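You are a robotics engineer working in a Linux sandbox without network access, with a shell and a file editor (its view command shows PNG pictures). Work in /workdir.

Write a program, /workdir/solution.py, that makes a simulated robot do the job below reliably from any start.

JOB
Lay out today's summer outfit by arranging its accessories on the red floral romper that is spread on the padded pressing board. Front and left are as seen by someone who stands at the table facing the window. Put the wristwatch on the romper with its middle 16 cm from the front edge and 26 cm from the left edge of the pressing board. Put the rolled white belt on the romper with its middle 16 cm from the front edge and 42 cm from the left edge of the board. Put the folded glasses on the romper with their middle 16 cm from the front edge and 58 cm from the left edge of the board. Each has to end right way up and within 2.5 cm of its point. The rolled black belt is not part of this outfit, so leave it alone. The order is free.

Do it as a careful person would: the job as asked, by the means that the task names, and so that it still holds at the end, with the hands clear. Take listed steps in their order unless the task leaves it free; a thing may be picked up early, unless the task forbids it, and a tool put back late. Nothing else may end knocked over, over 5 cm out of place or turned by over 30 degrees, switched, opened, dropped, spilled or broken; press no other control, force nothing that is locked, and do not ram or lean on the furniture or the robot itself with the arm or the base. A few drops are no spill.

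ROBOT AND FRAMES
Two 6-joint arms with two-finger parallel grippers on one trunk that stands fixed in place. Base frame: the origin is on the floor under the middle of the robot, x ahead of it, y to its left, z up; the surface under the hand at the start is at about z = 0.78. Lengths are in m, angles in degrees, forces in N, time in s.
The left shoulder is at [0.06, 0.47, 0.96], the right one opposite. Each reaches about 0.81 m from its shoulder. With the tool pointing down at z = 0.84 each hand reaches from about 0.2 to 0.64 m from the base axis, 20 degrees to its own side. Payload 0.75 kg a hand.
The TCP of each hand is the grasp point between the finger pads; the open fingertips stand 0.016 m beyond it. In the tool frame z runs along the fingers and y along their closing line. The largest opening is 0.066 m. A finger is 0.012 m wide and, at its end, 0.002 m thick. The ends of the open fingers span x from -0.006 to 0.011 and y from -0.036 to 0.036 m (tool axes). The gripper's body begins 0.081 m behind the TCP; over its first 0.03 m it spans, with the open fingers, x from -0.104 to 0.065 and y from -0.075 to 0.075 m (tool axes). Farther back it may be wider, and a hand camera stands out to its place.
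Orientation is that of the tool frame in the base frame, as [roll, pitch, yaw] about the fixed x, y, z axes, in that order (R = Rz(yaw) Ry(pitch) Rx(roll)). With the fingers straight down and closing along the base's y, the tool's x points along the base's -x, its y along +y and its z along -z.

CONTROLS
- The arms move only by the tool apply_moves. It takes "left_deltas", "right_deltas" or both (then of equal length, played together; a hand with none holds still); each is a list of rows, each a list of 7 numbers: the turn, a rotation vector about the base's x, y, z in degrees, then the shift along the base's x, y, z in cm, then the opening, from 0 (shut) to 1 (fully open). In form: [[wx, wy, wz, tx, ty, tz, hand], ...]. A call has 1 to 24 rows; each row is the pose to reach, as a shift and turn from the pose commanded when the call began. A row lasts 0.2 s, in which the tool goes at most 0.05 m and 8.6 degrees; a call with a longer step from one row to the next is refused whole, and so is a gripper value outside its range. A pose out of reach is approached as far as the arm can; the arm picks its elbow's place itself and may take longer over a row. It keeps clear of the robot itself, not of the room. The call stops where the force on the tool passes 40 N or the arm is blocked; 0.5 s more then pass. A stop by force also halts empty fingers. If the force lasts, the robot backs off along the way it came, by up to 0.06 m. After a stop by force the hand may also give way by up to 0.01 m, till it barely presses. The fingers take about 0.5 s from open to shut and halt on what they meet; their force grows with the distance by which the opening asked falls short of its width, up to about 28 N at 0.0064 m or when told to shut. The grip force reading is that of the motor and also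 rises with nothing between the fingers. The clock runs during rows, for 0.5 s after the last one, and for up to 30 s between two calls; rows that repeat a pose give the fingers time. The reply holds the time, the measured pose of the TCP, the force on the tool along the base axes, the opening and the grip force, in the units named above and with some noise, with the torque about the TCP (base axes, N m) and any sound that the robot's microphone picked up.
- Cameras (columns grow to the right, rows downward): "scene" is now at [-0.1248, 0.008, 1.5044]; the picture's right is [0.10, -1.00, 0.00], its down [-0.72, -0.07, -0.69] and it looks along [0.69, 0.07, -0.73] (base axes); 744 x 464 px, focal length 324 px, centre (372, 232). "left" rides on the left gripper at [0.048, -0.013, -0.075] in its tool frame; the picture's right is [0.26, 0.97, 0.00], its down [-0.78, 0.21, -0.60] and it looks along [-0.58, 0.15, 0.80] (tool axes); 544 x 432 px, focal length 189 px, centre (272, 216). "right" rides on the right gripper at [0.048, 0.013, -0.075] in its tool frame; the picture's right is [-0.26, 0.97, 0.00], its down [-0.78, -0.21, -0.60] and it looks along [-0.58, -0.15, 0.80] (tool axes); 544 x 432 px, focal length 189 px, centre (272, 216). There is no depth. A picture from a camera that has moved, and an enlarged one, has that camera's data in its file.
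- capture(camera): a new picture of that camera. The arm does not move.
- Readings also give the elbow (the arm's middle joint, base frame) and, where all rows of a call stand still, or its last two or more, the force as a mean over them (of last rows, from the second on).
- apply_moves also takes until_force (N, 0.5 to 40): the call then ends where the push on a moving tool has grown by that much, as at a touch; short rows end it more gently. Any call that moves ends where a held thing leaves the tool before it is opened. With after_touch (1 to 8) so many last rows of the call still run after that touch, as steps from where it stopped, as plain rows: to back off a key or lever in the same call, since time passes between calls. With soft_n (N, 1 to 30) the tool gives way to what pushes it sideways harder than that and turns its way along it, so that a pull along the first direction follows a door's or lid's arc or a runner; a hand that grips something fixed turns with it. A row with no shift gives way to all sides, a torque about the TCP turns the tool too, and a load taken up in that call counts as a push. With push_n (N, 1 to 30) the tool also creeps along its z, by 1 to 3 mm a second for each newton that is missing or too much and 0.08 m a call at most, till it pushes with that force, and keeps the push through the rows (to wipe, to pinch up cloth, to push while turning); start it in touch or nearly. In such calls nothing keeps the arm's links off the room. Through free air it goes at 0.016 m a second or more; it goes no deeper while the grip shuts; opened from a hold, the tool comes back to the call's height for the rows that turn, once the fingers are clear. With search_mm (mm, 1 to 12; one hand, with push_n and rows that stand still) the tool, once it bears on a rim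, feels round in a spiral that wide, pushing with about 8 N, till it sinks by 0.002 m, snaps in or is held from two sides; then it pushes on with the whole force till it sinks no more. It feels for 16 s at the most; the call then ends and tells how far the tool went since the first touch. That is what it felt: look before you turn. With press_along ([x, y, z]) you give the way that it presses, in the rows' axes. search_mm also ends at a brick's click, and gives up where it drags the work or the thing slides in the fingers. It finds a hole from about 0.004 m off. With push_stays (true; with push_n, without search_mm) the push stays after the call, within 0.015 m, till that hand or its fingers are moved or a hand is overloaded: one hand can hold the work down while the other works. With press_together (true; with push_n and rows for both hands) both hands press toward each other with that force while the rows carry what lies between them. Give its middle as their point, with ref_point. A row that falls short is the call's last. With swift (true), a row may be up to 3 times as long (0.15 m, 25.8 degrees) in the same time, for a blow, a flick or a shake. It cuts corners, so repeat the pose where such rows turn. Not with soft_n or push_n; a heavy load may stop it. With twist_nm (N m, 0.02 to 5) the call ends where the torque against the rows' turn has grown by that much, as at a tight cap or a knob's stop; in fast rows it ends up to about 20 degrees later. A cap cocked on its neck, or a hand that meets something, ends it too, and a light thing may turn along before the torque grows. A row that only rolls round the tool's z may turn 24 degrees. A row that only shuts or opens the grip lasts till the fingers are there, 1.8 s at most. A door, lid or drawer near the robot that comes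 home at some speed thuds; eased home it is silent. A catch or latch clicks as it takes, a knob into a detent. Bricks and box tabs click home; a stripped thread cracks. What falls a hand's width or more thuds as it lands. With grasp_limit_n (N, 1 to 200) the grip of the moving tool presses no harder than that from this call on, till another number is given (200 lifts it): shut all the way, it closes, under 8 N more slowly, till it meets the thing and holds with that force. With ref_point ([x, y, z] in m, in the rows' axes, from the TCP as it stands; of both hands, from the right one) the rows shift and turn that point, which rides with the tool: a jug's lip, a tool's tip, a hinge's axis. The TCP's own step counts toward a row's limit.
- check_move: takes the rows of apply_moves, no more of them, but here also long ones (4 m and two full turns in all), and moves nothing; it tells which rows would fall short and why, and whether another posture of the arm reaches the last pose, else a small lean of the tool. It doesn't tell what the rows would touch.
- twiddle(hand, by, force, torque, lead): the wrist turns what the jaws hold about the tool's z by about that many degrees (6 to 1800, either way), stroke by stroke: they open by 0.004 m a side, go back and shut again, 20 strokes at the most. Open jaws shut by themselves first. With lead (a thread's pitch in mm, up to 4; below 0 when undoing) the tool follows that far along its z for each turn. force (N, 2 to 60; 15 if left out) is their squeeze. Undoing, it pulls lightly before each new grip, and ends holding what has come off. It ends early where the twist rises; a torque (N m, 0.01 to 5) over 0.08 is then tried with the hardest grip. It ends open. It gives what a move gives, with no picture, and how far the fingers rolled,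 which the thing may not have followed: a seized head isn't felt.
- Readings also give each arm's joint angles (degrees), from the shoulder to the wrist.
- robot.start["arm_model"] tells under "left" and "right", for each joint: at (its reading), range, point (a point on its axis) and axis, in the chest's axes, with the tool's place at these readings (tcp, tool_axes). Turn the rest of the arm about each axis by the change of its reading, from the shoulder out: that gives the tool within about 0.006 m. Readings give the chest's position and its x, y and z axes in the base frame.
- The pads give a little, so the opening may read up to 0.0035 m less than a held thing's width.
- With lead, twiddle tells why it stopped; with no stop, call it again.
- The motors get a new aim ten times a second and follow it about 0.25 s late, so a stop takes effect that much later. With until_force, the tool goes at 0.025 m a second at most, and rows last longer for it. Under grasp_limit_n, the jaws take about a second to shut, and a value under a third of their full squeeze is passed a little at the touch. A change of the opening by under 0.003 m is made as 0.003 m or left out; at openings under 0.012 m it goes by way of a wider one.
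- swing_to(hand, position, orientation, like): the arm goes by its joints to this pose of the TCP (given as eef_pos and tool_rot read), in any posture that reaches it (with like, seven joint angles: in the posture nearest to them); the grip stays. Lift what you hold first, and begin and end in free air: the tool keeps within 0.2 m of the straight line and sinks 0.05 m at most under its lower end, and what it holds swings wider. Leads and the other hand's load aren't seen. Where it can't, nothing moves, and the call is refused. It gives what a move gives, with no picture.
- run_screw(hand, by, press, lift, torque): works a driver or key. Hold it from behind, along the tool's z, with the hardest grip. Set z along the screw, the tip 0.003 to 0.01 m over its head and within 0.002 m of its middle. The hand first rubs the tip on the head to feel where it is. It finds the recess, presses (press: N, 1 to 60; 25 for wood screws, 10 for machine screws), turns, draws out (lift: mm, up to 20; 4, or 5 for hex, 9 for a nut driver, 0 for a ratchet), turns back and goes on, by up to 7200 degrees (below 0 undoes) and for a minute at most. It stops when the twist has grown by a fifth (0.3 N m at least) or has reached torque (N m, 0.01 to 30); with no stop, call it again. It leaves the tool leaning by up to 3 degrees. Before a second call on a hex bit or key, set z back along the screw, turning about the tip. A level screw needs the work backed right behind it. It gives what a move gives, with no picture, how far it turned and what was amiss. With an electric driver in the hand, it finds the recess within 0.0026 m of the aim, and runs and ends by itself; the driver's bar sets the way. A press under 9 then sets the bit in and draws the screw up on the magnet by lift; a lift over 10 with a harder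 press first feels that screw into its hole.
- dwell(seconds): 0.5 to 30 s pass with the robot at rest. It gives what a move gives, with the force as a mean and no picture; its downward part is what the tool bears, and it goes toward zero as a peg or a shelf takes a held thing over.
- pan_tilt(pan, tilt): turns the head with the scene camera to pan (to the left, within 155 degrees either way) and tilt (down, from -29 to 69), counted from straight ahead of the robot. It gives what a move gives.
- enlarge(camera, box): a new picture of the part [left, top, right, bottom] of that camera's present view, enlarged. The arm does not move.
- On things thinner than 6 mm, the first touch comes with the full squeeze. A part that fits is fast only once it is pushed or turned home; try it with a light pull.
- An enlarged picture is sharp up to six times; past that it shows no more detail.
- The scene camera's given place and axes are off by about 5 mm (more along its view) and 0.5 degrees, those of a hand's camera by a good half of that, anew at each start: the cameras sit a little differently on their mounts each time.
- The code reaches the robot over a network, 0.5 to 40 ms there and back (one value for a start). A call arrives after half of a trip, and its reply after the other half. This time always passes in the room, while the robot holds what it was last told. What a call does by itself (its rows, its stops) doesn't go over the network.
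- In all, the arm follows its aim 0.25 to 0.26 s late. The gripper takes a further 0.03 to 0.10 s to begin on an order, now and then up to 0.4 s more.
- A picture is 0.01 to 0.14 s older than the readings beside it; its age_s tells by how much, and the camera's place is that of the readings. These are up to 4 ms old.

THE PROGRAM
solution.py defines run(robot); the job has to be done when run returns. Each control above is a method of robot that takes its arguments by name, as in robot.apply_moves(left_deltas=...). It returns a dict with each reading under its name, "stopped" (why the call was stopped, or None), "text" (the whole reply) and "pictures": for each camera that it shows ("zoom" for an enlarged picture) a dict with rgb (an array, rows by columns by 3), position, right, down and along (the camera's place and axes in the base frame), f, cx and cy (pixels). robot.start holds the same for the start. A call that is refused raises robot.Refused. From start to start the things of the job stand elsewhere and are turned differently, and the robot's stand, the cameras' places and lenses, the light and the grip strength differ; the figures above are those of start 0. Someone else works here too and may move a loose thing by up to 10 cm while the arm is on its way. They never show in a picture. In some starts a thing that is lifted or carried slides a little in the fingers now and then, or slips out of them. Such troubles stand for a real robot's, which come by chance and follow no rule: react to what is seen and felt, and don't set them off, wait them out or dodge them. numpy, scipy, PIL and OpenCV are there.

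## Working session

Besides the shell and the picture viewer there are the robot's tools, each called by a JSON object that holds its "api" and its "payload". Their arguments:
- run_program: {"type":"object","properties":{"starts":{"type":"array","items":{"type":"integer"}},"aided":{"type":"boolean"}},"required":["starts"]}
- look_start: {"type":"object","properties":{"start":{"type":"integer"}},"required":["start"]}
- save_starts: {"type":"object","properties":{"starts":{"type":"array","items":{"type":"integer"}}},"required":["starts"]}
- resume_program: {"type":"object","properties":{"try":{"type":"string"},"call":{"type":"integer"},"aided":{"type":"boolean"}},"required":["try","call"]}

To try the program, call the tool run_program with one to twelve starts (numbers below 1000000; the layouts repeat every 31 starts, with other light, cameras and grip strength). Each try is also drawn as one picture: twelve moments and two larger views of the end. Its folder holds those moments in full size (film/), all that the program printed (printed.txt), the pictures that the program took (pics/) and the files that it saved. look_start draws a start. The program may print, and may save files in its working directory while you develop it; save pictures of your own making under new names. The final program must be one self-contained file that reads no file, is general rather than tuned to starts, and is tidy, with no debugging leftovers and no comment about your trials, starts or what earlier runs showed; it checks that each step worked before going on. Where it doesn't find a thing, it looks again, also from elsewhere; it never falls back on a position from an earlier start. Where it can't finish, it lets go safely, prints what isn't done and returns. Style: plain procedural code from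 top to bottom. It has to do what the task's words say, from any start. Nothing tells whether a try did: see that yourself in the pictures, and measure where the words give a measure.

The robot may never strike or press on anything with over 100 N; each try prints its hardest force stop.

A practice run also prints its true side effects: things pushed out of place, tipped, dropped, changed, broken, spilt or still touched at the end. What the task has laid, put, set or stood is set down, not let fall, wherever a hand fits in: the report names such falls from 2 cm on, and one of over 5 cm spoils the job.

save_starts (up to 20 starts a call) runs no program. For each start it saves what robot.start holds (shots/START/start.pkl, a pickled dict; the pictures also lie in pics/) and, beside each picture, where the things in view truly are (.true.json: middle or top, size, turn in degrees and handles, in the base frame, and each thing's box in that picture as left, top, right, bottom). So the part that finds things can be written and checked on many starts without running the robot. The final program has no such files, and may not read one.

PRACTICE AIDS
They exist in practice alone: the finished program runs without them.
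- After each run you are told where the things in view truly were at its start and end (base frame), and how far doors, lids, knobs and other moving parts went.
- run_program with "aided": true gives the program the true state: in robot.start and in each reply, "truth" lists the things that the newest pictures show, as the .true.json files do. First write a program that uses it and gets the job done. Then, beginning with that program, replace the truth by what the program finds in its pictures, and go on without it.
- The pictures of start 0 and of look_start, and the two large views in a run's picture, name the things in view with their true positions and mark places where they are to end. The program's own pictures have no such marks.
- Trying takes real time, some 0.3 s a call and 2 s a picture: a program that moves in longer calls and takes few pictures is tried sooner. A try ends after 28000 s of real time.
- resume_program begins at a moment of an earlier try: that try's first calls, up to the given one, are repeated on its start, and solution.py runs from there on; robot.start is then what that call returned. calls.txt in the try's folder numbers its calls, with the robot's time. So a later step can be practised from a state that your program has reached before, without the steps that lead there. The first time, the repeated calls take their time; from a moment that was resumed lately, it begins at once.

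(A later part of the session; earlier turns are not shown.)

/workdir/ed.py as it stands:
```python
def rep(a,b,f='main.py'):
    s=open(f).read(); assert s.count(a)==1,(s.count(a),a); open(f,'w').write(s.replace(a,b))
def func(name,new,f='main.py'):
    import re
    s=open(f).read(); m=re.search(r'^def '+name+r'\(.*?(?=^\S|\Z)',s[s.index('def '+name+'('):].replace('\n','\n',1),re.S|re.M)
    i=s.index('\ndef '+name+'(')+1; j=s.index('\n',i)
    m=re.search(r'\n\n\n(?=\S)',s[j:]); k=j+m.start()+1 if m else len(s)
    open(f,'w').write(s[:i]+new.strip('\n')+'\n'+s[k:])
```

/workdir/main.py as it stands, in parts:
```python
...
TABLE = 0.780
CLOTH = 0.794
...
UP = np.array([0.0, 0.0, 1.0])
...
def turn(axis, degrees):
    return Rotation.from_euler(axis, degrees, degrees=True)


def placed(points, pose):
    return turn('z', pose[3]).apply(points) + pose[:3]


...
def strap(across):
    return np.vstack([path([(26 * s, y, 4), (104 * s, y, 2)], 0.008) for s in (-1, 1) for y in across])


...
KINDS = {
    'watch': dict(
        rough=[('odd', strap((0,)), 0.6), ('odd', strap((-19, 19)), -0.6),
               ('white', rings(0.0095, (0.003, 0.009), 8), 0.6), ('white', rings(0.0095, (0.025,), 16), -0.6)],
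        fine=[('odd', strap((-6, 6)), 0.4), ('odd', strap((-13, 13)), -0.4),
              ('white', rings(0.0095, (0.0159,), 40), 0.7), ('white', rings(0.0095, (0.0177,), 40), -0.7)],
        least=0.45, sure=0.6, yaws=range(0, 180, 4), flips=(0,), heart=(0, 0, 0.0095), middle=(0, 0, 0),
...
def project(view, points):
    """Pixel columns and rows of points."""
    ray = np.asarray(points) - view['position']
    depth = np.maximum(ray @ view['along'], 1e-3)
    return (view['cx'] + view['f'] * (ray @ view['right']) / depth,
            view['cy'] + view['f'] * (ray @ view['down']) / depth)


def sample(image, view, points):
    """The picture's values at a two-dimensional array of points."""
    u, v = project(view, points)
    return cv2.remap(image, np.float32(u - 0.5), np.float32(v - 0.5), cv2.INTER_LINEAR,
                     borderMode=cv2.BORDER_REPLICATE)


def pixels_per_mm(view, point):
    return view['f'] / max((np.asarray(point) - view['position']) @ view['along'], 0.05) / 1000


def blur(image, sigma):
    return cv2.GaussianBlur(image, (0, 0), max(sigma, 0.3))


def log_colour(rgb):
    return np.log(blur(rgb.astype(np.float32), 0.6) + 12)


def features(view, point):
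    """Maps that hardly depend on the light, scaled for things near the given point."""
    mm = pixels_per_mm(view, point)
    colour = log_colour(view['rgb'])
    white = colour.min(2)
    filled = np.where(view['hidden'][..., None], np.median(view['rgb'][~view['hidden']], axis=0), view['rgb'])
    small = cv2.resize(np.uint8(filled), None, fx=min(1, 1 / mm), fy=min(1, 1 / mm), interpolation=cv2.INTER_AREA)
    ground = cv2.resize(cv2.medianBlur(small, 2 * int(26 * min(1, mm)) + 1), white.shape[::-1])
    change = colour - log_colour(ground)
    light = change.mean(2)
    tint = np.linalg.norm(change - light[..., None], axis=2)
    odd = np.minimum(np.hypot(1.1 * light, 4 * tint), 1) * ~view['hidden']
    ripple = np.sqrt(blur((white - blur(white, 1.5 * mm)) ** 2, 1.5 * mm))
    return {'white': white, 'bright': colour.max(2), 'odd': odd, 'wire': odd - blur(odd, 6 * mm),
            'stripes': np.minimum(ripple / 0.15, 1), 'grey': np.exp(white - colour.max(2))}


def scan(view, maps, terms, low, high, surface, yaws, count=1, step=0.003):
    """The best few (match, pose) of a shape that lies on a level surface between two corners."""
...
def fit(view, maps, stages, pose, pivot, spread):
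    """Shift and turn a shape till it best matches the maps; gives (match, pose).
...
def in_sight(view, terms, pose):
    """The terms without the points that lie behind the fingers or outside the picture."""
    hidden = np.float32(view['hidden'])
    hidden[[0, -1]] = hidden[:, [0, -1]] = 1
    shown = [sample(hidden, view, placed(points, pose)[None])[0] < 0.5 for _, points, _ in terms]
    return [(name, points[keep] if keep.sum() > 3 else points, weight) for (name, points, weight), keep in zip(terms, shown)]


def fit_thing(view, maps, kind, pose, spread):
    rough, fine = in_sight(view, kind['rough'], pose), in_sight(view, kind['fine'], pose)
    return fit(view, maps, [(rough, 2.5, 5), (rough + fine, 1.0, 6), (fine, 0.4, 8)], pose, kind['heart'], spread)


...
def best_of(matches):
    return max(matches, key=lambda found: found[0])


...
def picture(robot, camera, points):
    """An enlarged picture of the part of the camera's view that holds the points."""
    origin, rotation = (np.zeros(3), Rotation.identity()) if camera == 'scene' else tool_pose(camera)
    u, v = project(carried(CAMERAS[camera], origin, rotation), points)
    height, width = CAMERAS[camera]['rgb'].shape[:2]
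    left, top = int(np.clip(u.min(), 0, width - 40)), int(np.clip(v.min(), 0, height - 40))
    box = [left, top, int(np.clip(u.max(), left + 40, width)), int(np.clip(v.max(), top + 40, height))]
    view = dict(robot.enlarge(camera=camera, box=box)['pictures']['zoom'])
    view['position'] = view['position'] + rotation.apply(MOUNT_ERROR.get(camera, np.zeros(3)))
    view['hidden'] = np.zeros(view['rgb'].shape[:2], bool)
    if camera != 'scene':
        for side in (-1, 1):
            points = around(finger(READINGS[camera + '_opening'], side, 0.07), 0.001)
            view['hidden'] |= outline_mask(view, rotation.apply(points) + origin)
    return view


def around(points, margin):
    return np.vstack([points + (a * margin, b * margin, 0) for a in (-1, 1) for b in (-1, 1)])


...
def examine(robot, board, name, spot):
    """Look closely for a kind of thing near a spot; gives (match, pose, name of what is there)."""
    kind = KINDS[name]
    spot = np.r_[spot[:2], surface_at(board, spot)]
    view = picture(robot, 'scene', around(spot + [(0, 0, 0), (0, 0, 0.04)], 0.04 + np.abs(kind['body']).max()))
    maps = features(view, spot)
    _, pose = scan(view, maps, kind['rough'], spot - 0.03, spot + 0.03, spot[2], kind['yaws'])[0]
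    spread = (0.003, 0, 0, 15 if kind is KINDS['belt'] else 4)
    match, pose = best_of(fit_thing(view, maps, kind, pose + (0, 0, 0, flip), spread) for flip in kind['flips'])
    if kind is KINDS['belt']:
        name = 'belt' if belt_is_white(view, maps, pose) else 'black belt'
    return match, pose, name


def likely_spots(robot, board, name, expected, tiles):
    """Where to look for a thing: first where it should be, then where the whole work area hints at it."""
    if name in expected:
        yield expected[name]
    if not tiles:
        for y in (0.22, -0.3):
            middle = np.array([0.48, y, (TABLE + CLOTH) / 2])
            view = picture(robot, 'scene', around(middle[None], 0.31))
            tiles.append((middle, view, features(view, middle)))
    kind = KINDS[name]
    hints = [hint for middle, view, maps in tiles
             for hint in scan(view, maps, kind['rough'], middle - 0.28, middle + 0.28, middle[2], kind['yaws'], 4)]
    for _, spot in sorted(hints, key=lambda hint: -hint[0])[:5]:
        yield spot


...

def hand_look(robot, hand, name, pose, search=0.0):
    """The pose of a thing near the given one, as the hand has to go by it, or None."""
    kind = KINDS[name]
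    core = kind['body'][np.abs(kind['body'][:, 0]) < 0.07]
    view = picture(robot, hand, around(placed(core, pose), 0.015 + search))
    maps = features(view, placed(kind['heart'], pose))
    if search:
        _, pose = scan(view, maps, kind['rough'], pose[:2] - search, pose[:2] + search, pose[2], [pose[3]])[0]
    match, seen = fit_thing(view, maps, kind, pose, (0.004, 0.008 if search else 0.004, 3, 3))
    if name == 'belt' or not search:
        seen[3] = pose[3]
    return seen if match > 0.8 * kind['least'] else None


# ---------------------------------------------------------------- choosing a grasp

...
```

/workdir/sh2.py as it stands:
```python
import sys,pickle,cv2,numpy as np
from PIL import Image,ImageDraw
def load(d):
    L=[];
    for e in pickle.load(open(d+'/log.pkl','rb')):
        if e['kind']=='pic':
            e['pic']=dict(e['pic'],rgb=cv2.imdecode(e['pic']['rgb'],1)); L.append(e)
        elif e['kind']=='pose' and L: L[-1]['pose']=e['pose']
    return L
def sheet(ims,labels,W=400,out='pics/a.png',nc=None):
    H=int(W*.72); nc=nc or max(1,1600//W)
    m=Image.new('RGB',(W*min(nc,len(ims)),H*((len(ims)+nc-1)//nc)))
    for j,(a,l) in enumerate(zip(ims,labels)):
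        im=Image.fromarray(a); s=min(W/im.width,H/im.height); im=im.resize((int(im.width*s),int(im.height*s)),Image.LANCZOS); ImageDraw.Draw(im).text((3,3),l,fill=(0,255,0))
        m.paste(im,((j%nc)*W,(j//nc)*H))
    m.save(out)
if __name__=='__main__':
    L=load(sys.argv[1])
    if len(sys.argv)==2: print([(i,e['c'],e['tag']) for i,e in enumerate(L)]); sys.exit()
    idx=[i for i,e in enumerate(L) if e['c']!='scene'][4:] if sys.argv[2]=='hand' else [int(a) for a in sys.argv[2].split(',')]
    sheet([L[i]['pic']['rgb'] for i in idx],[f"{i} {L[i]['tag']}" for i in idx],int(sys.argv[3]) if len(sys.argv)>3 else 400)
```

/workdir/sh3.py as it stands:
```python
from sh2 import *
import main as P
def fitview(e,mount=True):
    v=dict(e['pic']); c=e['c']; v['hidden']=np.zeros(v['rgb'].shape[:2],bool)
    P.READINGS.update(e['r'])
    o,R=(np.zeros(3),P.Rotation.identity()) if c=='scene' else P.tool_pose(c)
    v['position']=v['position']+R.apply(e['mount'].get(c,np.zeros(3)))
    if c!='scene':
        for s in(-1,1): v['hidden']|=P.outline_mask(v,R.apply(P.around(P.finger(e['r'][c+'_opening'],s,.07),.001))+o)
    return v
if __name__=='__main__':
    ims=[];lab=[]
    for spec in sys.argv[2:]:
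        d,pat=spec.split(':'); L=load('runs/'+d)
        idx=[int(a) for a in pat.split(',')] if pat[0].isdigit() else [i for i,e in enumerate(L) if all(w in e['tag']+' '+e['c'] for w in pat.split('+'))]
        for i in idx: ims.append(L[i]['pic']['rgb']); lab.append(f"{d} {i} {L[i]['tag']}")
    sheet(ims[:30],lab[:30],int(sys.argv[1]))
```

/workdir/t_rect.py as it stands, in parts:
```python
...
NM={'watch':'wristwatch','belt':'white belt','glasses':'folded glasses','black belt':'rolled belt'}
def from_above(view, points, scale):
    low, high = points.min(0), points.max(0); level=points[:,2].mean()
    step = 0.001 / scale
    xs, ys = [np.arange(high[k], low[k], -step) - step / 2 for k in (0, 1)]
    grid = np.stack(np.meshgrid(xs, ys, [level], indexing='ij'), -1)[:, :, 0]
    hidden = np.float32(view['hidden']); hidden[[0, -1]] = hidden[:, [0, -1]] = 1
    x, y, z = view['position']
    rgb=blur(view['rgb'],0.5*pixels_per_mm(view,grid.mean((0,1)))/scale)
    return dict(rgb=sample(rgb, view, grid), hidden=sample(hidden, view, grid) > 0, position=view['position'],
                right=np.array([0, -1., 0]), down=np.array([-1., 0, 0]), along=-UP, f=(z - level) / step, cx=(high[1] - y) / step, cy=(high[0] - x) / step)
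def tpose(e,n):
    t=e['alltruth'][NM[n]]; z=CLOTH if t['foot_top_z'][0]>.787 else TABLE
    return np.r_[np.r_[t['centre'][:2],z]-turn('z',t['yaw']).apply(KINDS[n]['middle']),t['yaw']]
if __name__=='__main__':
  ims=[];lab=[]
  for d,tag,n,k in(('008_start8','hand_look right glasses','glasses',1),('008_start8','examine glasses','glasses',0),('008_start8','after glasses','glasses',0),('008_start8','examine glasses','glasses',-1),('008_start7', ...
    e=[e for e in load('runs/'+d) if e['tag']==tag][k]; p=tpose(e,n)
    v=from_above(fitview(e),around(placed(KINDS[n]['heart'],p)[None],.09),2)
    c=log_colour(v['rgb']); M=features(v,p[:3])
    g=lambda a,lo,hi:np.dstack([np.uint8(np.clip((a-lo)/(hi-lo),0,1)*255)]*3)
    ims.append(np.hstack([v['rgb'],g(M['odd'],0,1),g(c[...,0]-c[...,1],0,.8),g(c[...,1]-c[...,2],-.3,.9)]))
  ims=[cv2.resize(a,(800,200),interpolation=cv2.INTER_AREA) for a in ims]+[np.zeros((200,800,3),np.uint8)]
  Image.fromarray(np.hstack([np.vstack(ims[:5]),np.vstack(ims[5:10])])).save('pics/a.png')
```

View /workdir/pics/a.png

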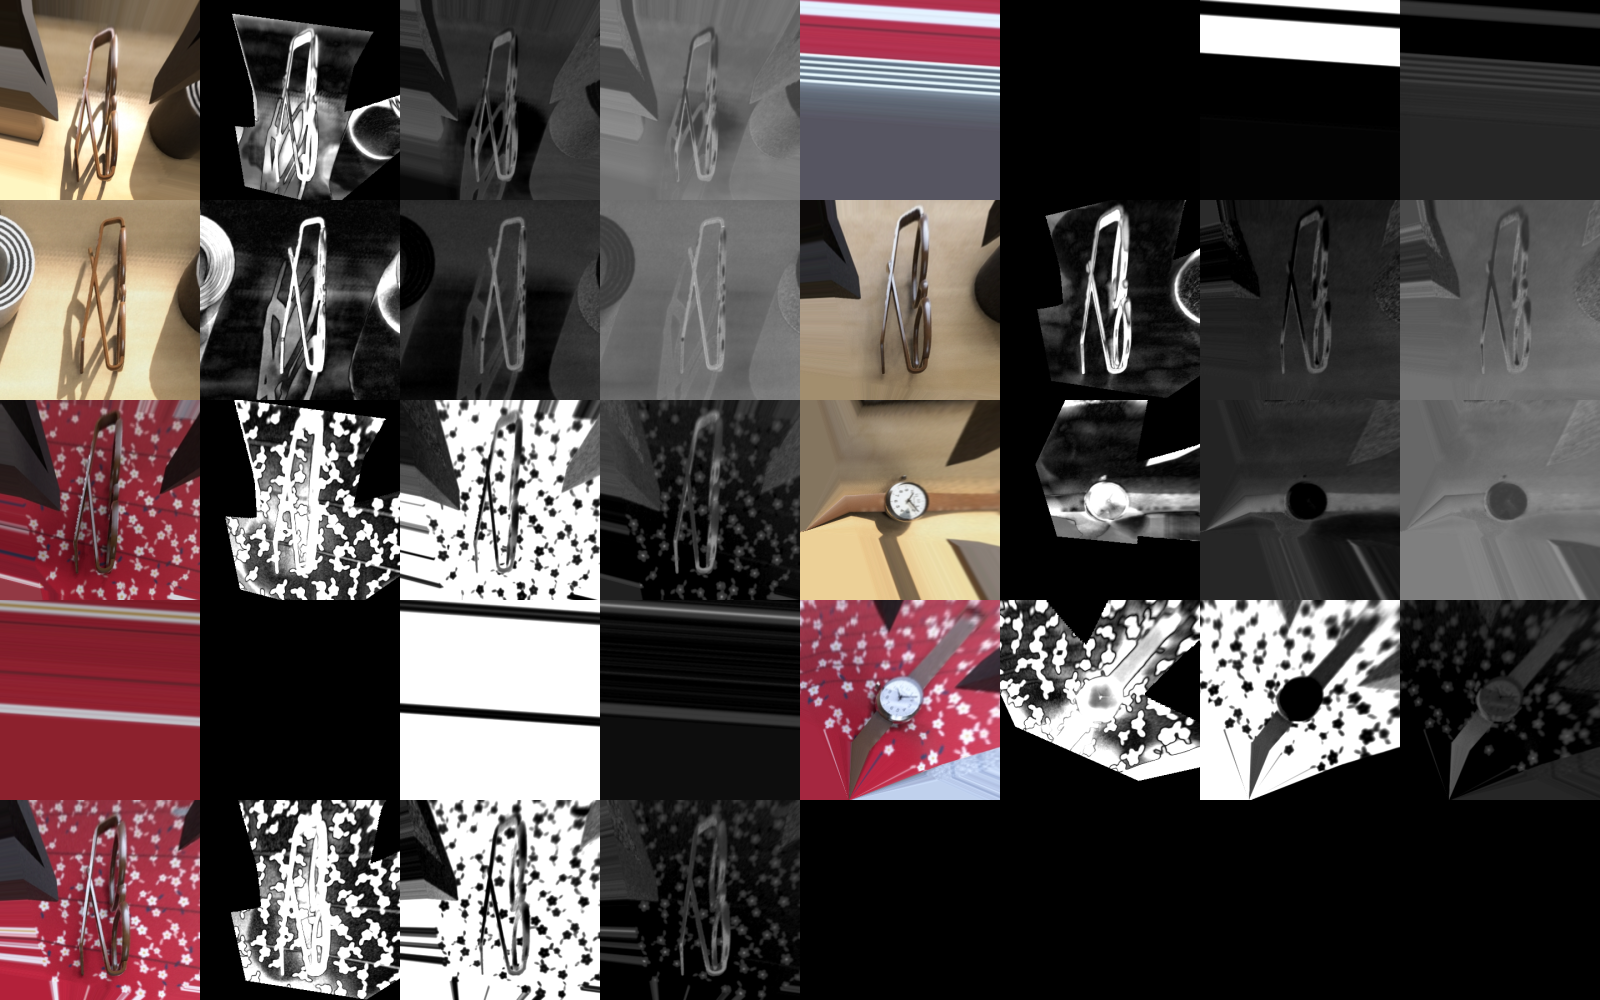

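```bash
cd /workdir && cp main.py main_v1.py && cat > e1.py <<'EOF'
from ed import *
func('features','''
def from_above(view, points, scale):
    """The part of a picture that shows the points, redrawn as if the camera looked straight down."""
    x, y, z = view['position']
    level, step = points[:, 2].mean(), 0.001 / scale
    flat = view['position'] + (points - view['position']) * (level - z) / np.minimum(points[:, 2:] - z, -0.04)
    low, high = flat.min(0), flat.max(0)
    xs, ys = [np.arange(high[k], low[k], -step) - step / 2 for k in (0, 1)]
    grid = np.stack(np.meshgrid(xs, ys, [level], indexing='ij'), -1)[:, :, 0]
    rgb = blur(view['rgb'], 0.5 * pixels_per_mm(view, grid.mean((0, 1))) / scale)
    return dict(rgb=sample(rgb, view, grid), hidden=sample(np.float32(view['hidden']), view, grid) > 0,
                position=view['position'], right=np.array([0, -1, 0]), down=np.array([-1, 0, 0]), along=-UP,
                f=(z - level) / step, cx=(high[1] - y) / step, cy=(high[0] - x) / step)


def features(view, mm):
    """Maps that hardly depend on the light, for a picture with so many pixels to the millimetre."""
    shown = ~view['hidden']
    usual = np.median(view['rgb'][shown], axis=0) if shown.any() else 0
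    rgb = np.uint8(np.where(shown[..., None], view['rgb'], usual))
    small = cv2.resize(rgb, None, fx=1 / mm, fy=1 / mm, interpolation=cv2.INTER_AREA)
    ground = log_colour(cv2.resize(cv2.medianBlur(small, 53), shown.shape[::-1]))
    colour = log_colour(rgb)
    change = colour - ground
    light = change.mean(2)
    tint = np.linalg.norm(change - light[..., None], axis=2)
    redder = change[..., 0] - change[..., 1]
    ground_red = ground[..., 0] - ground[..., 1]
    on_wood = np.hypot(1.1 * light, 4 * tint).clip(0, 1) * 0.6 + (redder / 0.15).clip(0, 1) * 0.4
    on_cloth = (-2 * redder / ground_red.clip(0.5) - 0.3).clip(0, 1) * (1.3 - change[..., 2]).clip(0.2, 1)
    odd = np.where(ground_red > 0.7, on_cloth, on_wood) * shown
    white = colour.min(2)
    ripple = np.sqrt(blur((white - blur(white, 1.5 * mm)) ** 2, 1.5 * mm))
    return {'white': white, 'bright': colour.max(2), 'odd': odd, 'wire': odd - blur(odd, 6 * mm),
            'stripes': np.minimum(ripple / 0.15, 1), 'grey': np.exp(white - colour.max(2)), 'gr': ground_red, 'ch': change}
''')
rep("""    hidden = np.float32(view['hidden'])
    hidden[[0, -1]] = hidden[:, [0, -1]] = 1
    shown = [sample(hidden, view,""","""    shown = [sample(np.float32(view['hidden']), view,""")
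rep("""    view['hidden'] = np.zeros(view['rgb'].shape[:2], bool)
""","""    view['hidden'] = np.pad(np.zeros(np.subtract(view['rgb'].shape[:2], 2), bool), 1, constant_values=True)
""")
EOF
python e1.py && sed -i "s/v\['hidden'\]=np.zeros(v\['rgb'\].shape\[:2\],bool)/v['hidden']=np.pad(np.zeros(np.subtract(v['rgb'].shape[:2],2),bool),1,constant_values=True)/" sh3.py && cat > bench.py <<'EOF'
from sh3 import *
from main import *
import glob,os
NM={'watch':'wristwatch','belt':'white belt','glasses':'folded glasses','black belt':'rolled belt'}
def tpose(e,n):
    t=e['alltruth'][NM[n]]; z=CLOTH if t['foot_top_z'][0]>.787 else TABLE
    return np.r_[np.r_[t['centre'][:2],z]-turn('z',t['yaw']).apply(KINDS[n]['middle']),t['yaw']]
_C={}
def run_(d):
    if d not in _C: _C[d]=load('runs/'+d)
    return _C[d]
def inview(e,n):
    if NM[n] not in e['alltruth']: return False
    v=fitview(e); u,w=project(v,placed(KINDS[n]['heart'],tpose(e,n))); H,W=v['rgb'].shape[:2]
    return .25*W<u<.75*W and .2*H<w<.8*H
g=lambda a,lo,hi:np.dstack([np.uint8(np.clip((a-lo)/(hi-lo),0,1)*255)]*3)
def overlay(v,pts,col=(0,255,0)):
    a=np.ascontiguousarray(v['rgb']).copy(); u,w=project(v,pts)
    for x,y in zip(u,w): cv2.circle(a,(int(x),int(y)),1,col,-1)
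    return a
EOF
cat > t1.py <<'EOF'
from bench import *
ims=[];lab=[]
for d in ('007_start9','008_start8','008_start7','008_start1','008_start9'):
  for n in ('watch','glasses'):
    for c in ('scene','hand'):
      for cloth in (0,1):
        E=[e for e in run_(d) if (e['c']=='scene')==(c=='scene') and e['tag'].split(' ')[0] in('examine','hand_look','after') and e['tag'].endswith(n) and inview(e,n) and (tpose(e,n)[2]>.79)==cloth]
        if not E: continue
        e=E[0]; p=tpose(e,n); v=from_above(fitview(e),around(placed(KINDS[n]['heart'],p)[None],.09),2); M=features(v,2)
        print(d,n,c,cloth,np.round(np.percentile(M['gr'][~v['hidden']],[5,50,95]),2))
        ims.append(np.hstack([v['rgb'],g(M['odd'],0,1)])); lab.append(f'{d} {c}')
ims=[cv2.resize(a,(400,200),interpolation=cv2.INTER_AREA) for a in ims]; ims+=[ims[0]*0]*(-len(ims)%4)
Image.fromarray(np.vstack([np.hstack(ims[i:i+4]) for i in range(0,len(ims),4)])).save('pics/a.png')
EOF
python t1.py
```

```text
007_start9 watch scene 0 [0.13 0.15 0.16]
007_start9 watch scene 1 [0.01 1.12 1.2 ]
007_start9 glasses scene 0 [0.03 0.14 0.15]
007_start9 glasses scene 1 [0.98 1.17 1.21]
007_start9 glasses hand 0 [0.12 0.13 0.15]
007_start9 glasses hand 1 [0.8  1.13 1.3 ]
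008_start8 watch scene 0 [0.04 0.13 0.18]
008_start8 watch scene 1 [-0.05  1.09  1.2 ]
008_start8 watch hand 0 [0.05 0.12 0.17]
008_start8 watch hand 1 [0.55 0.74 0.94]
008_start8 glasses scene 0 [0.03 0.13 0.17]
008_start8 glasses scene 1 [1.01 1.18 1.23]
008_start8 glasses hand 0 [0.05 0.14 0.19]
008_start8 glasses hand 1 [0.93 1.03 1.29]
008_start7 watch scene 0 [0.11 0.14 0.16]
008_start7 watch hand 0 [0.01 0.12 0.13]
008_start7 glasses scene 0 [0.12 0.13 0.14]
008_start7 glasses scene 1 [1.04 1.15 1.19]
008_start7 glasses hand 0 [0.09 0.11 0.14]
008_start7 glasses hand 1 [0.88 0.99 1.19]
008_start1 watch scene 0 [0.05 0.07 0.07]
008_start1 watch scene 1 [-0.07  1.05  1.12]
008_start1 watch hand 0 [0.1  0.11 0.12]
008_start1 watch hand 1 [0.42 0.81 1.04]
008_start1 glasses scene 0 [-0.06  0.06  0.08]
008_start1 glasses scene 1 [0.92 1.1  1.14]
008_start1 glasses hand 0 [0.06 0.11 0.14]
008_start1 glasses hand 1 [0.85 1.06 1.21]
008_start9 watch scene 0 [0.13 0.15 0.16]
008_start9 watch hand 0 [0.09 0.13 0.14]
008_start9 glasses scene 0 [0.03 0.15 0.15]
008_start9 glasses scene 1 [1.   1.18 1.22]
008_start9 glasses hand 0 [0.12 0.13 0.15]
008_start9 glasses hand 1 [0.8  1.04 1.24]
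```

View /workdir/pics/a.png

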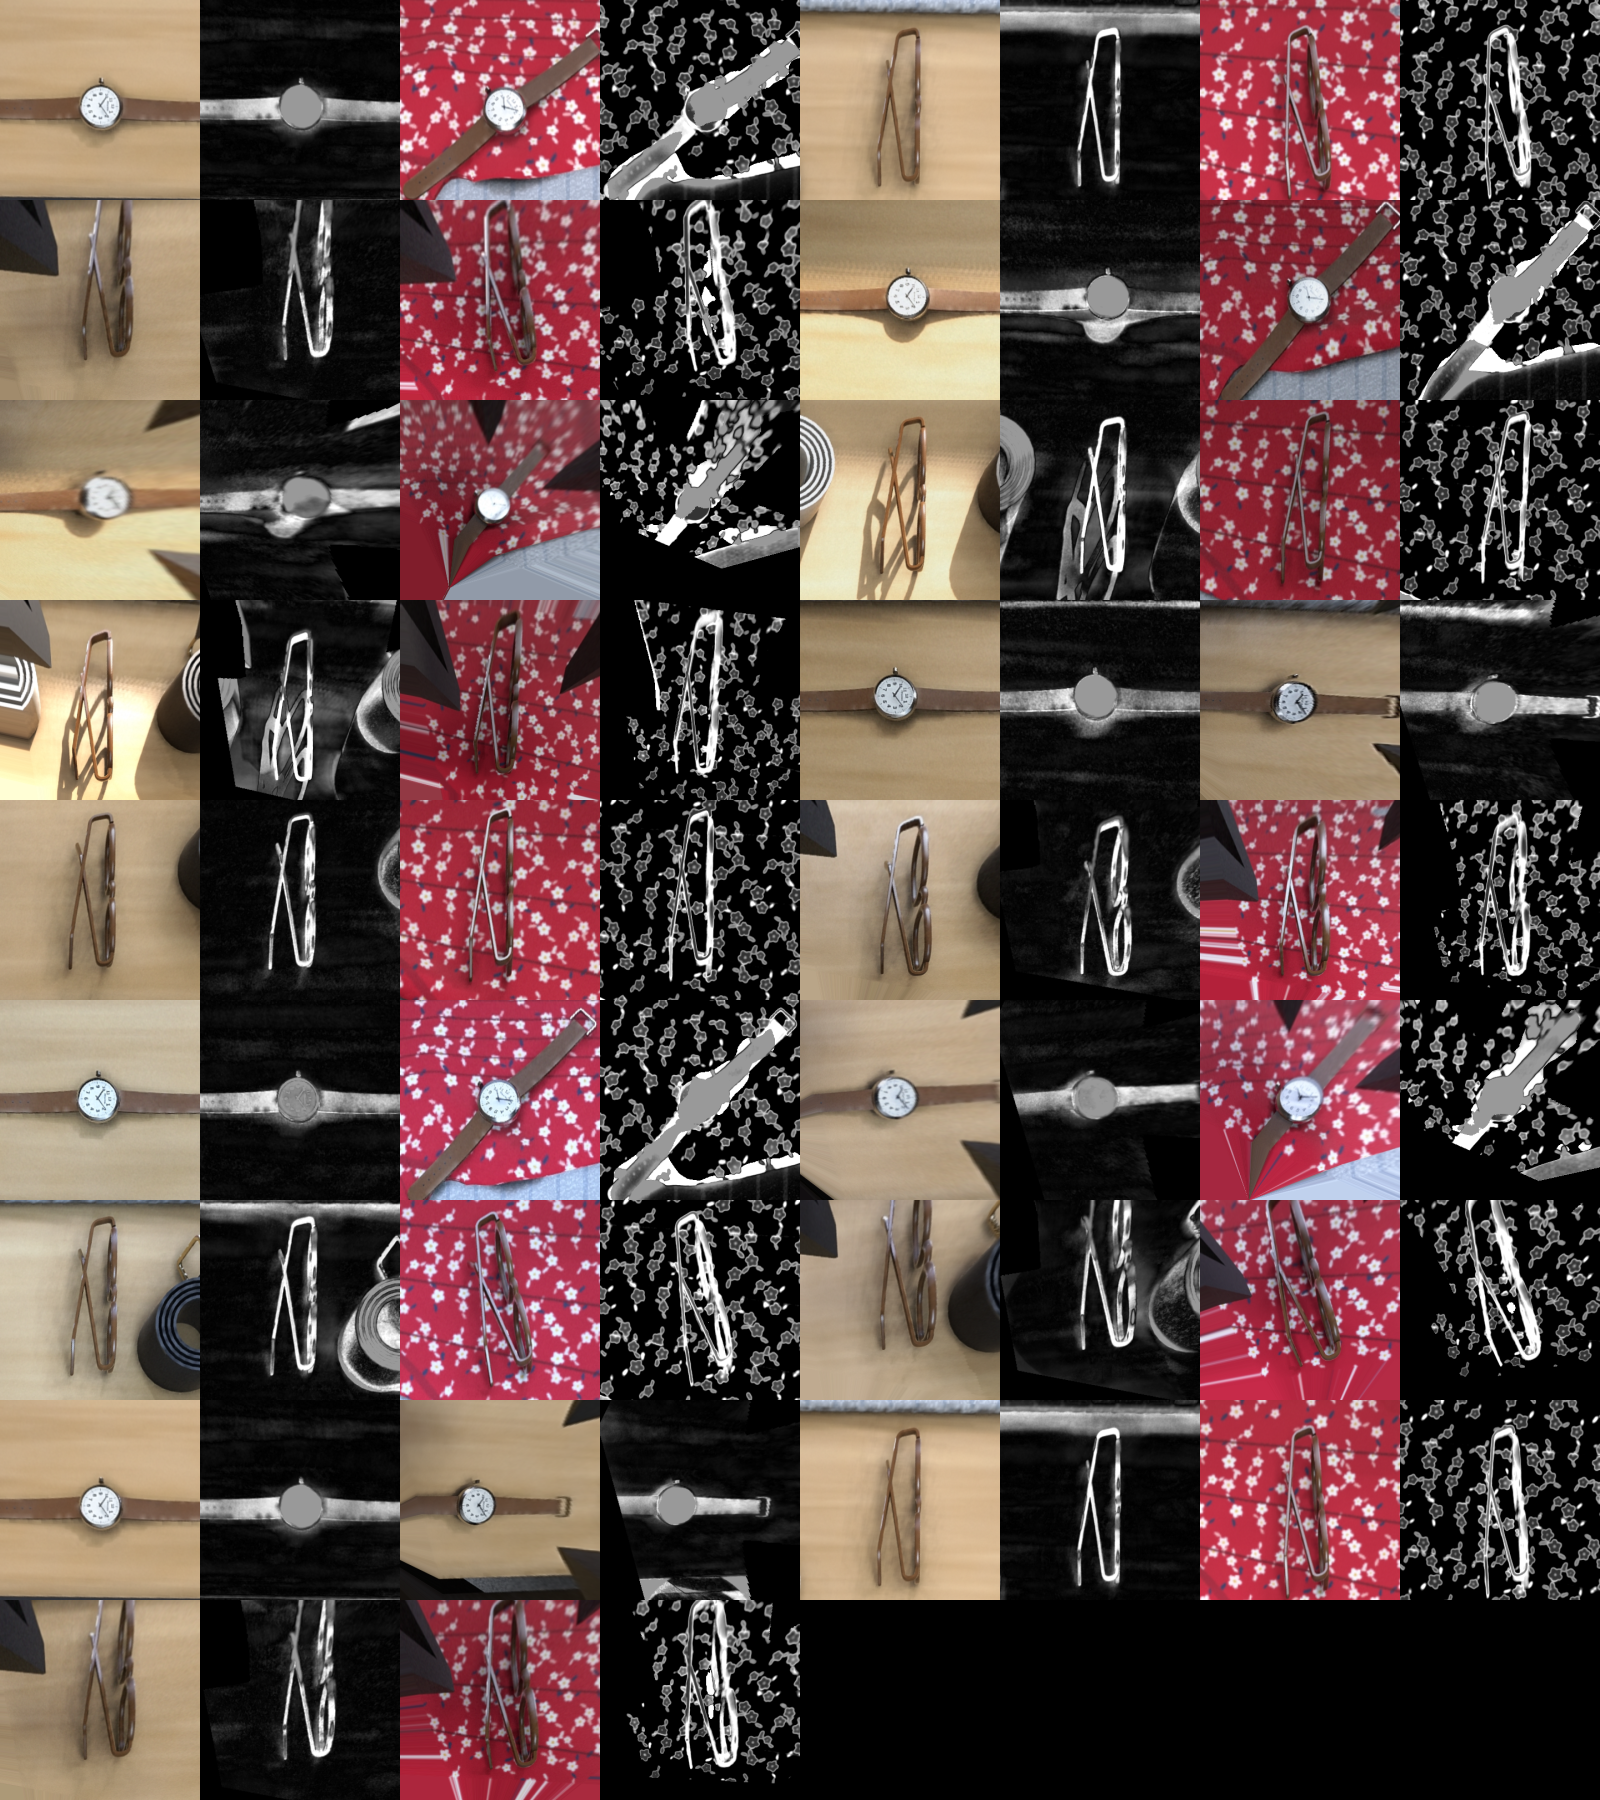

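```bash
cd /workdir && cat > e2.py <<'EOF'
from ed import *
func('features','''
def features(view, mm):
    """Maps that hardly depend on the light, for a picture with so many pixels to the millimetre."""
    shown = ~view['hidden']
    usual = np.median(view['rgb'][shown], axis=0) if shown.any() else 0
    rgb = np.uint8(np.where(shown[..., None], view['rgb'], usual))
    colour = log_colour(rgb)

    small = cv2.resize(rgb, None, fx=1 / mm, fy=1 / mm, interpolation=cv2.INTER_AREA)
    change = colour - log_colour(cv2.resize(cv2.medianBlur(small, 53), shown.shape[::-1]))
    light = change.mean(2)
    tint = np.linalg.norm(change - light[..., None], axis=2)
    browner = change[..., 0] - change[..., 1]
    not_wood = 0.6 * np.hypot(1.1 * light, 4 * tint).clip(0, 1) + 0.4 * (browner / 0.15).clip(0, 1)

    redness = colour[..., 0] - colour[..., 1]
    red = ((redness - 0.55) / 0.3).clip(0, 1)
    red_share = blur(red, 12 * mm)
    cloth_redness, cloth_blue = [blur(red * part, 12 * mm) / (red_share + 1e-4) for part in (redness, colour[..., 2])]
    not_flower = (1.2 - 1.3 * (colour[..., 2] - cloth_blue)).clip(0.2, 1)
    not_cloth = (1.6 - 2 * redness / cloth_redness.clip(0.5)).clip(0, 1) * not_flower

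    odd = np.where(red_share > 0.12, not_cloth, not_wood) * shown
    white = colour.min(2)
    ripple = np.sqrt(blur((white - blur(white, 1.5 * mm)) ** 2, 1.5 * mm))
    return {'white': white, 'bright': colour.max(2), 'odd': odd, 'wire': odd - blur(odd, 6 * mm),
            'stripes': np.minimum(ripple / 0.15, 1), 'grey': np.exp(white - colour.max(2))}
''')
EOF
python e2.py; cat > t1.py <<'EOF'
from bench import *
ims=[];lab=[]
for d in ('007_start9','008_start8','008_start1'):
  for n in ('watch','glasses'):
    for c in ('scene','hand'):
      for cloth in (1,):
        E=[e for e in run_(d) if (e['c']=='scene')==(c=='scene') and e['tag'].split(' ')[0] in('examine','hand_look','after') and e['tag'].endswith(n) and inview(e,n) and (tpose(e,n)[2]>.79)==cloth]
        if not E: continue
        e=E[0]; p=tpose(e,n); v=from_above(fitview(e),around(placed(KINDS[n]['heart'],p)[None],.09),2); M=features(v,2)
        ims.append(np.hstack([v['rgb'],g(M['odd'],0,1)])); lab.append(f'{d} {c}')
ims=[cv2.resize(a,(400,200),interpolation=cv2.INTER_AREA) for a in ims]; ims+=[ims[0]*0]*(-len(ims)%4)
Image.fromarray(np.vstack([np.hstack(ims[i:i+4]) for i in range(0,len(ims),4)])).save('pics/a.png')
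EOF
python t1.py
```

```text
(no output)
```

View /workdir/pics/a.png

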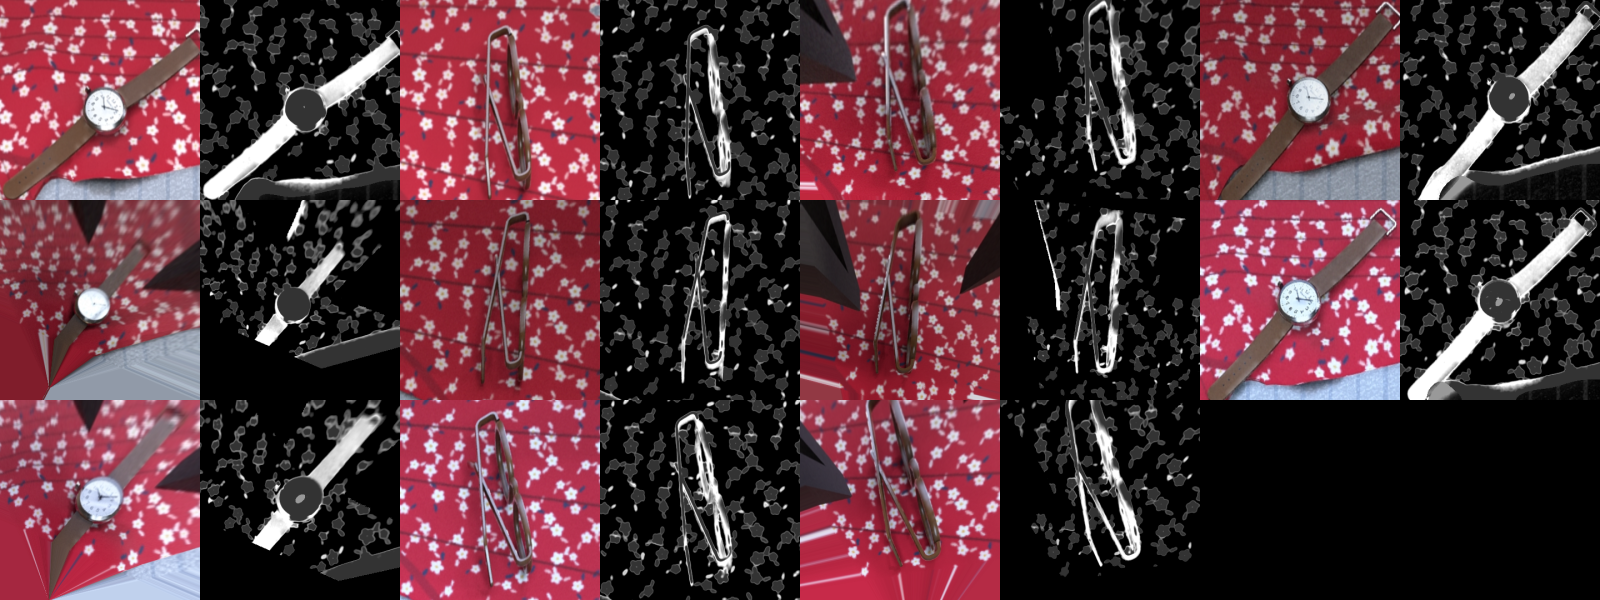

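```bash
cd /workdir && cat > e3.py <<'EOF'
from ed import *
rep("cloth_redness, cloth_blue = [blur(red * part, 12 * mm) / (red_share + 1e-4) for part in (redness, colour[..., 2])]",
    "cloth_redness, cloth_red = [blur(red * part, 12 * mm) / (red_share + 1e-4) for part in (redness, colour[..., 0])]")
rep("not_flower = (1.2 - 1.3 * (colour[..., 2] - cloth_blue)).clip(0.2, 1)","not_flower = (0.6 - 3 * (colour[..., 0] - cloth_red)).clip(0.2, 1)")
func('fit_thing','''
def fit_thing(view, maps, kind, poses, spread):
    """The best fit of a kind of thing from several first guesses, refined once more by its fine marks."""
    rough, fine = in_sight(view, kind['rough'], poses[0]), in_sight(view, kind['fine'], poses[0])
    stages = [(rough, 2.5, 5), (rough + fine, 1.0, 6), (fine, 0.4, 8)]
    return best_of(fit(view, maps, stages[skip:], pose, kind['heart'], spread) for pose in poses for skip in (0, 1))
''')
rep('''def around(points, margin):''','''def look(robot, camera, points, scale):
    """A picture of the points as from above, with so many pixels to the millimetre, and its feature maps."""
    view = from_above(picture(robot, camera, points), points, scale)
    return view, features(view, scale)


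def around(points, margin):''')
rep('''    view = picture(robot, 'scene', around(spot + [(0, 0, 0), (0, 0, 0.04)], 0.04 + np.abs(kind['body']).max()))
    maps = features(view, spot)
''','''    view, maps = look(robot, 'scene', around(spot + [(0, 0, 0), (0, 0, 0.04)], 0.04 + np.abs(kind['body']).max()), 2)
''')
rep('''best_of(fit_thing(view, maps, kind, pose + (0, 0, 0, flip), spread) for flip in kind['flips'])''','''fit_thing(view, maps, kind, [pose + (0, 0, 0, flip) for flip in kind['flips']], spread)''')
rep('''            view = picture(robot, 'scene', around(middle[None], 0.31))
            tiles.append((middle, view, features(view, middle)))''','''            tiles.append((middle, *look(robot, 'scene', around(middle[None], 0.33), 1)))''')
func('hand_look','''
def hand_look(robot, hand, name, pose, search=0.0):
    """The pose of a thing near the given one, as the hand has to go by it, or None."""
    kind = KINDS[name]
    core = kind['body'][np.abs(kind['body'][:, 0]) < 0.07]
    view, maps = look(robot, hand, around(placed(core, pose), 0.03 + search), 3)
    if search:
        _, pose = scan(view, maps, kind['rough'], pose[:2] - search, pose[:2] + search, pose[2], [pose[3]])[0]
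    sight = placed(kind['heart'], pose) - view['position']
    guesses = [pose + np.r_[sight / np.linalg.norm(sight) * depth, 0] for depth in (0, -0.007, 0.007)]
    match, seen = fit_thing(view, maps, kind, guesses, (0.003, 0.006, 3, 3))
    if name == 'belt' or not search:
        seen[3] = pose[3]
    return seen if match > 0.8 * kind['least'] else None
''')
rep("""        fine=[('odd', strap((-6, 6)), 0.4), ('odd', strap((-13, 13)), -0.4),
""","""        fine=[('odd', strap((-6, 6)), 0.4), ('odd', strap((-13, 13)), -0.4),
""")
EOF
python e3.py; cat > t2.py <<'EOF'
from bench import *
import main as P, time
np.set_printoptions(precision=1,suppress=True,linewidth=200)
board=np.array([.465,-.07,.78,0])
cur=[None]
def pic(robot,c,pts): return fitview(cur[0])
P.picture=pic
M=[0]; ft=P.fit_thing
def ft2(*a):
    r=ft(*a); M[0]=r[0]; M[1:]=[a[0]]; return r
P.fit_thing=ft2
if __name__=='__main__':
  mode=sys.argv[1]; names=sys.argv[2].split(','); ims=[];lab=[]
  for d in sys.argv[3:]:
    for n in names:
      seen=set()
      for i,e in enumerate(run_(d)):
        w=e['tag'].split(' ')
        if not e['tag'].endswith(n) or 'black' in e['tag'] or NM[n] not in e['alltruth']: continue
        cur[0]=e; p=tpose(e,n); t0=time.time()
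        if mode=='scene' and w[0]=='examine':
            v=fitview(e); H,W=v['rgb'].shape[:2]
            ray=v['along']+v['right']*(W/2-v['cx'])/v['f']+v['down']*(H/2-v['cy'])/v['f']; c=v['position']+ray*(.8-v['position'][2])/ray[2]
            key=tuple(np.round(np.r_[c[:2]/.03,p[:2]/.01]))
            if key in seen: continue
            seen.add(key); there=np.linalg.norm((c-p[:3])[:2])<.035
            m,q,nn=P.examine(None,board,n,p+[.008,-.008,0,0] if there else c)
            print(d,i,n,'THERE' if there else 'none',f'z{p[2]} m {m:.2f} {nn}',(q-p)*[1000,1000,1000,1] if there else '',f'{time.time()-t0:.1f}s')
        if mode=='hand' and w[0] in('hand_look','after'):
            q=P.hand_look(None,e['c'],n,p,search=.03); m=M[0]; h=np.array(e['r'][e['c']+'_eef_pos'])[2]-p[2]
            print(d,i,w[0],n,f'z{p[2]} h {h*1000:.0f} m {m:.2f}',None if q is None else (q-p)*[1000,1000,1000,1],f'{time.time()-t0:.1f}s')
            if q is not None or 1: ims.append(overlay(M[1],placed(np.vstack([t[1] for t in KINDS[n]['fine'] if t[2]>0]),p if q is None else q))); lab.append(f'{d} {i} {m:.2f}')
  if ims: sheet(ims[:40],lab[:40],320)
EOF
R="007_start9 008_start9 008_start8 008_start7 008_start1"; (python t2.py scene watch $R > o1.txt &  python t2.py scene glasses,belt $R > o2.txt; wait); grep THERE o1.txt o2.txt -h; for n in watch glasses belt; do echo $n none: $(cat o1.txt o2.txt | grep "$n none" | grep -v black| awk '{print $7}' | sort -r | head -8); done
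```

```text
007_start9 7 watch THERE z0.78 m 0.73 watch [-5.3 -0.4  0.  -0.7] 0.3s
007_start9 12 watch THERE z0.78 m 0.73 watch [-5.3 -0.4  0.  -0.5] 0.3s
007_start9 40 watch THERE z0.794 m 0.84 watch [-7.3 -3.8  0.  -2.4] 0.3s
008_start9 7 watch THERE z0.78 m 0.72 watch [-5.4 -0.3  0.  -0.7] 0.3s
008_start9 16 watch THERE z0.78 m 0.80 watch [-6.8 -0.4  0.  -0.7] 0.3s
008_start9 34 watch THERE z0.78 m 0.77 watch [-6.8 -0.1  0.  -1.2] 0.3s
008_start8 7 watch THERE z0.78 m 0.74 watch [ 2.9 -6.2  0.  -2.5] 0.3s
008_start8 15 watch THERE z0.78 m 0.75 watch [ 2.1 -6.4  0.  -2.1] 0.3s
008_start8 38 watch THERE z0.794 m 0.78 watch [ 0.8 -8.2  0.  -1.1] 0.3s
008_start7 7 watch THERE z0.78 m 0.70 watch [3.6 4.8 0.  0.4] 0.3s
008_start1 7 watch THERE z0.78 m 0.79 watch [0.8 2.1 0.  0. ] 0.3s
008_start1 16 watch THERE z0.78 m 0.77 watch [ 1.3  2.   0.  -0. ] 0.3s
008_start1 27 watch THERE z0.794 m 0.71 watch [-0.1  1.3  0.  -1.2] 0.3s
008_start1 30 watch THERE z0.794 m 0.73 watch [-0.   1.3  0.  -1.3] 0.3s
007_start9 9 glasses THERE z0.78 m 0.49 glasses [-9.3 -3.9  0.  -0.6] 0.3s
007_start9 150 glasses THERE z0.78 m 0.46 glasses [-8.3 -4.2  0.  -0.6] 0.2s
007_start9 163 glasses THERE z0.78 m 0.48 glasses [-8.8 -3.5  0.  -0.5] 0.2s
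007_start9 176 glasses THERE z0.78 m 0.48 glasses [-9.1 -3.9  0.  -1.1] 0.2s
007_start9 189 glasses THERE z0.794 m 0.37 glasses [-13.9  -6.2   0.   -1.6] 0.3s
007_start9 194 glasses THERE z0.794 m 0.36 glasses [-13.9  -6.1   0.   -1.6] 0.3s
007_start9 205 glasses THERE z0.794 m 0.37 glasses [-13.9  -6.1   0.   -1.6] 0.3s
007_start9 8 belt THERE z0.78 m 1.00 belt [-6.5 -1.6  0.   0. ] 1.7s
007_start9 134 belt THERE z0.78 m 1.00 belt [-7.  -1.6  0.   0. ] 1.6s
008_start9 9 glasses THERE z0.78 m 0.48 glasses [-9.4 -3.9  0.  -0.6] 0.3s
008_start9 68 glasses THERE z0.794 m 0.42 glasses [-14.2  -6.8   0.   -1.3] 0.3s
008_start9 8 belt THERE z0.78 m 0.98 belt [-6.5 -1.7  0.   0.1] 1.7s
008_start9 56 belt THERE z0.78 m 0.99 belt [ -6.6  -1.6   0.  360.2] 1.6s
008_start8 9 glasses THERE z0.78 m 0.50 glasses [ 0.9 -7.6  0.  -0.6] 0.3s
008_start8 112 glasses THERE z0.794 m 0.45 glasses [ -2.6  -9.5   0.  359.8] 0.3s
008_start8 114 glasses THERE z0.794 m 0.45 glasses [ -2.6  -9.4   0.  359.7] 0.3s
008_start8 8 belt THERE z0.78 m 0.95 belt [ 1.9 -5.7  0.  -0.2] 1.6s
008_start8 77 belt THERE z0.78 m 0.95 belt [ 1.8 -5.9  0.  -0.2] 1.6s
008_start8 111 belt THERE z0.78 m 0.95 belt [ 1.7 -5.9  0.  -0.1] 1.6s
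008_start7 9 glasses THERE z0.78 m 0.46 glasses [ 4.   2.7  0.  -0.1] 0.3s
008_start7 66 glasses THERE z0.794 m 0.40 glasses [ 0.3  3.   0.  -0.7] 0.3s
008_start7 70 glasses THERE z0.794 m 0.41 glasses [ 0.4  3.   0.  -0.7] 0.3s
008_start7 8 belt THERE z0.78 m 1.17 belt [5.2 4.1 0.  0.5] 1.6s
008_start7 38 belt THERE z0.78 m 1.14 belt [4.9 3.2 0.  0.4] 1.6s
008_start7 46 belt THERE z0.78 m 1.16 belt [4.6 3.1 0.  0.4] 1.6s
008_start7 54 belt THERE z0.78 m 1.16 belt [  5.    3.4   0.  361.4] 1.6s
008_start1 9 glasses THERE z0.78 m 0.45 glasses [ 0.2  0.7  0.  -0.8] 0.3s
008_start1 18 glasses THERE z0.78 m 0.45 glasses [ 0.4  0.8  0.  -0.7] 0.3s
008_start1 104 glasses THERE z0.794 m 0.35 glasses [ 0.  -1.3  0.  -1.2] 0.3s
008_start1 8 belt THERE z0.78 m 0.99 belt [1.5 2.9 0.  0.2] 1.6s
008_start1 83 belt THERE z0.794 m 0.90 belt [-1.1  2.   0.  -2.1] 1.7s
008_start1 103 belt THERE z0.794 m 0.90 belt [-1.1  2.   0.  -1.1] 1.7s
watch none: 0.80 0.26 0.23 0.23 0.23 0.15 0.15 0.14
glasses none: 0.14 0.14 0.13 0.12 0.12 0.11 0.11 0.11
belt none: 0.02
```

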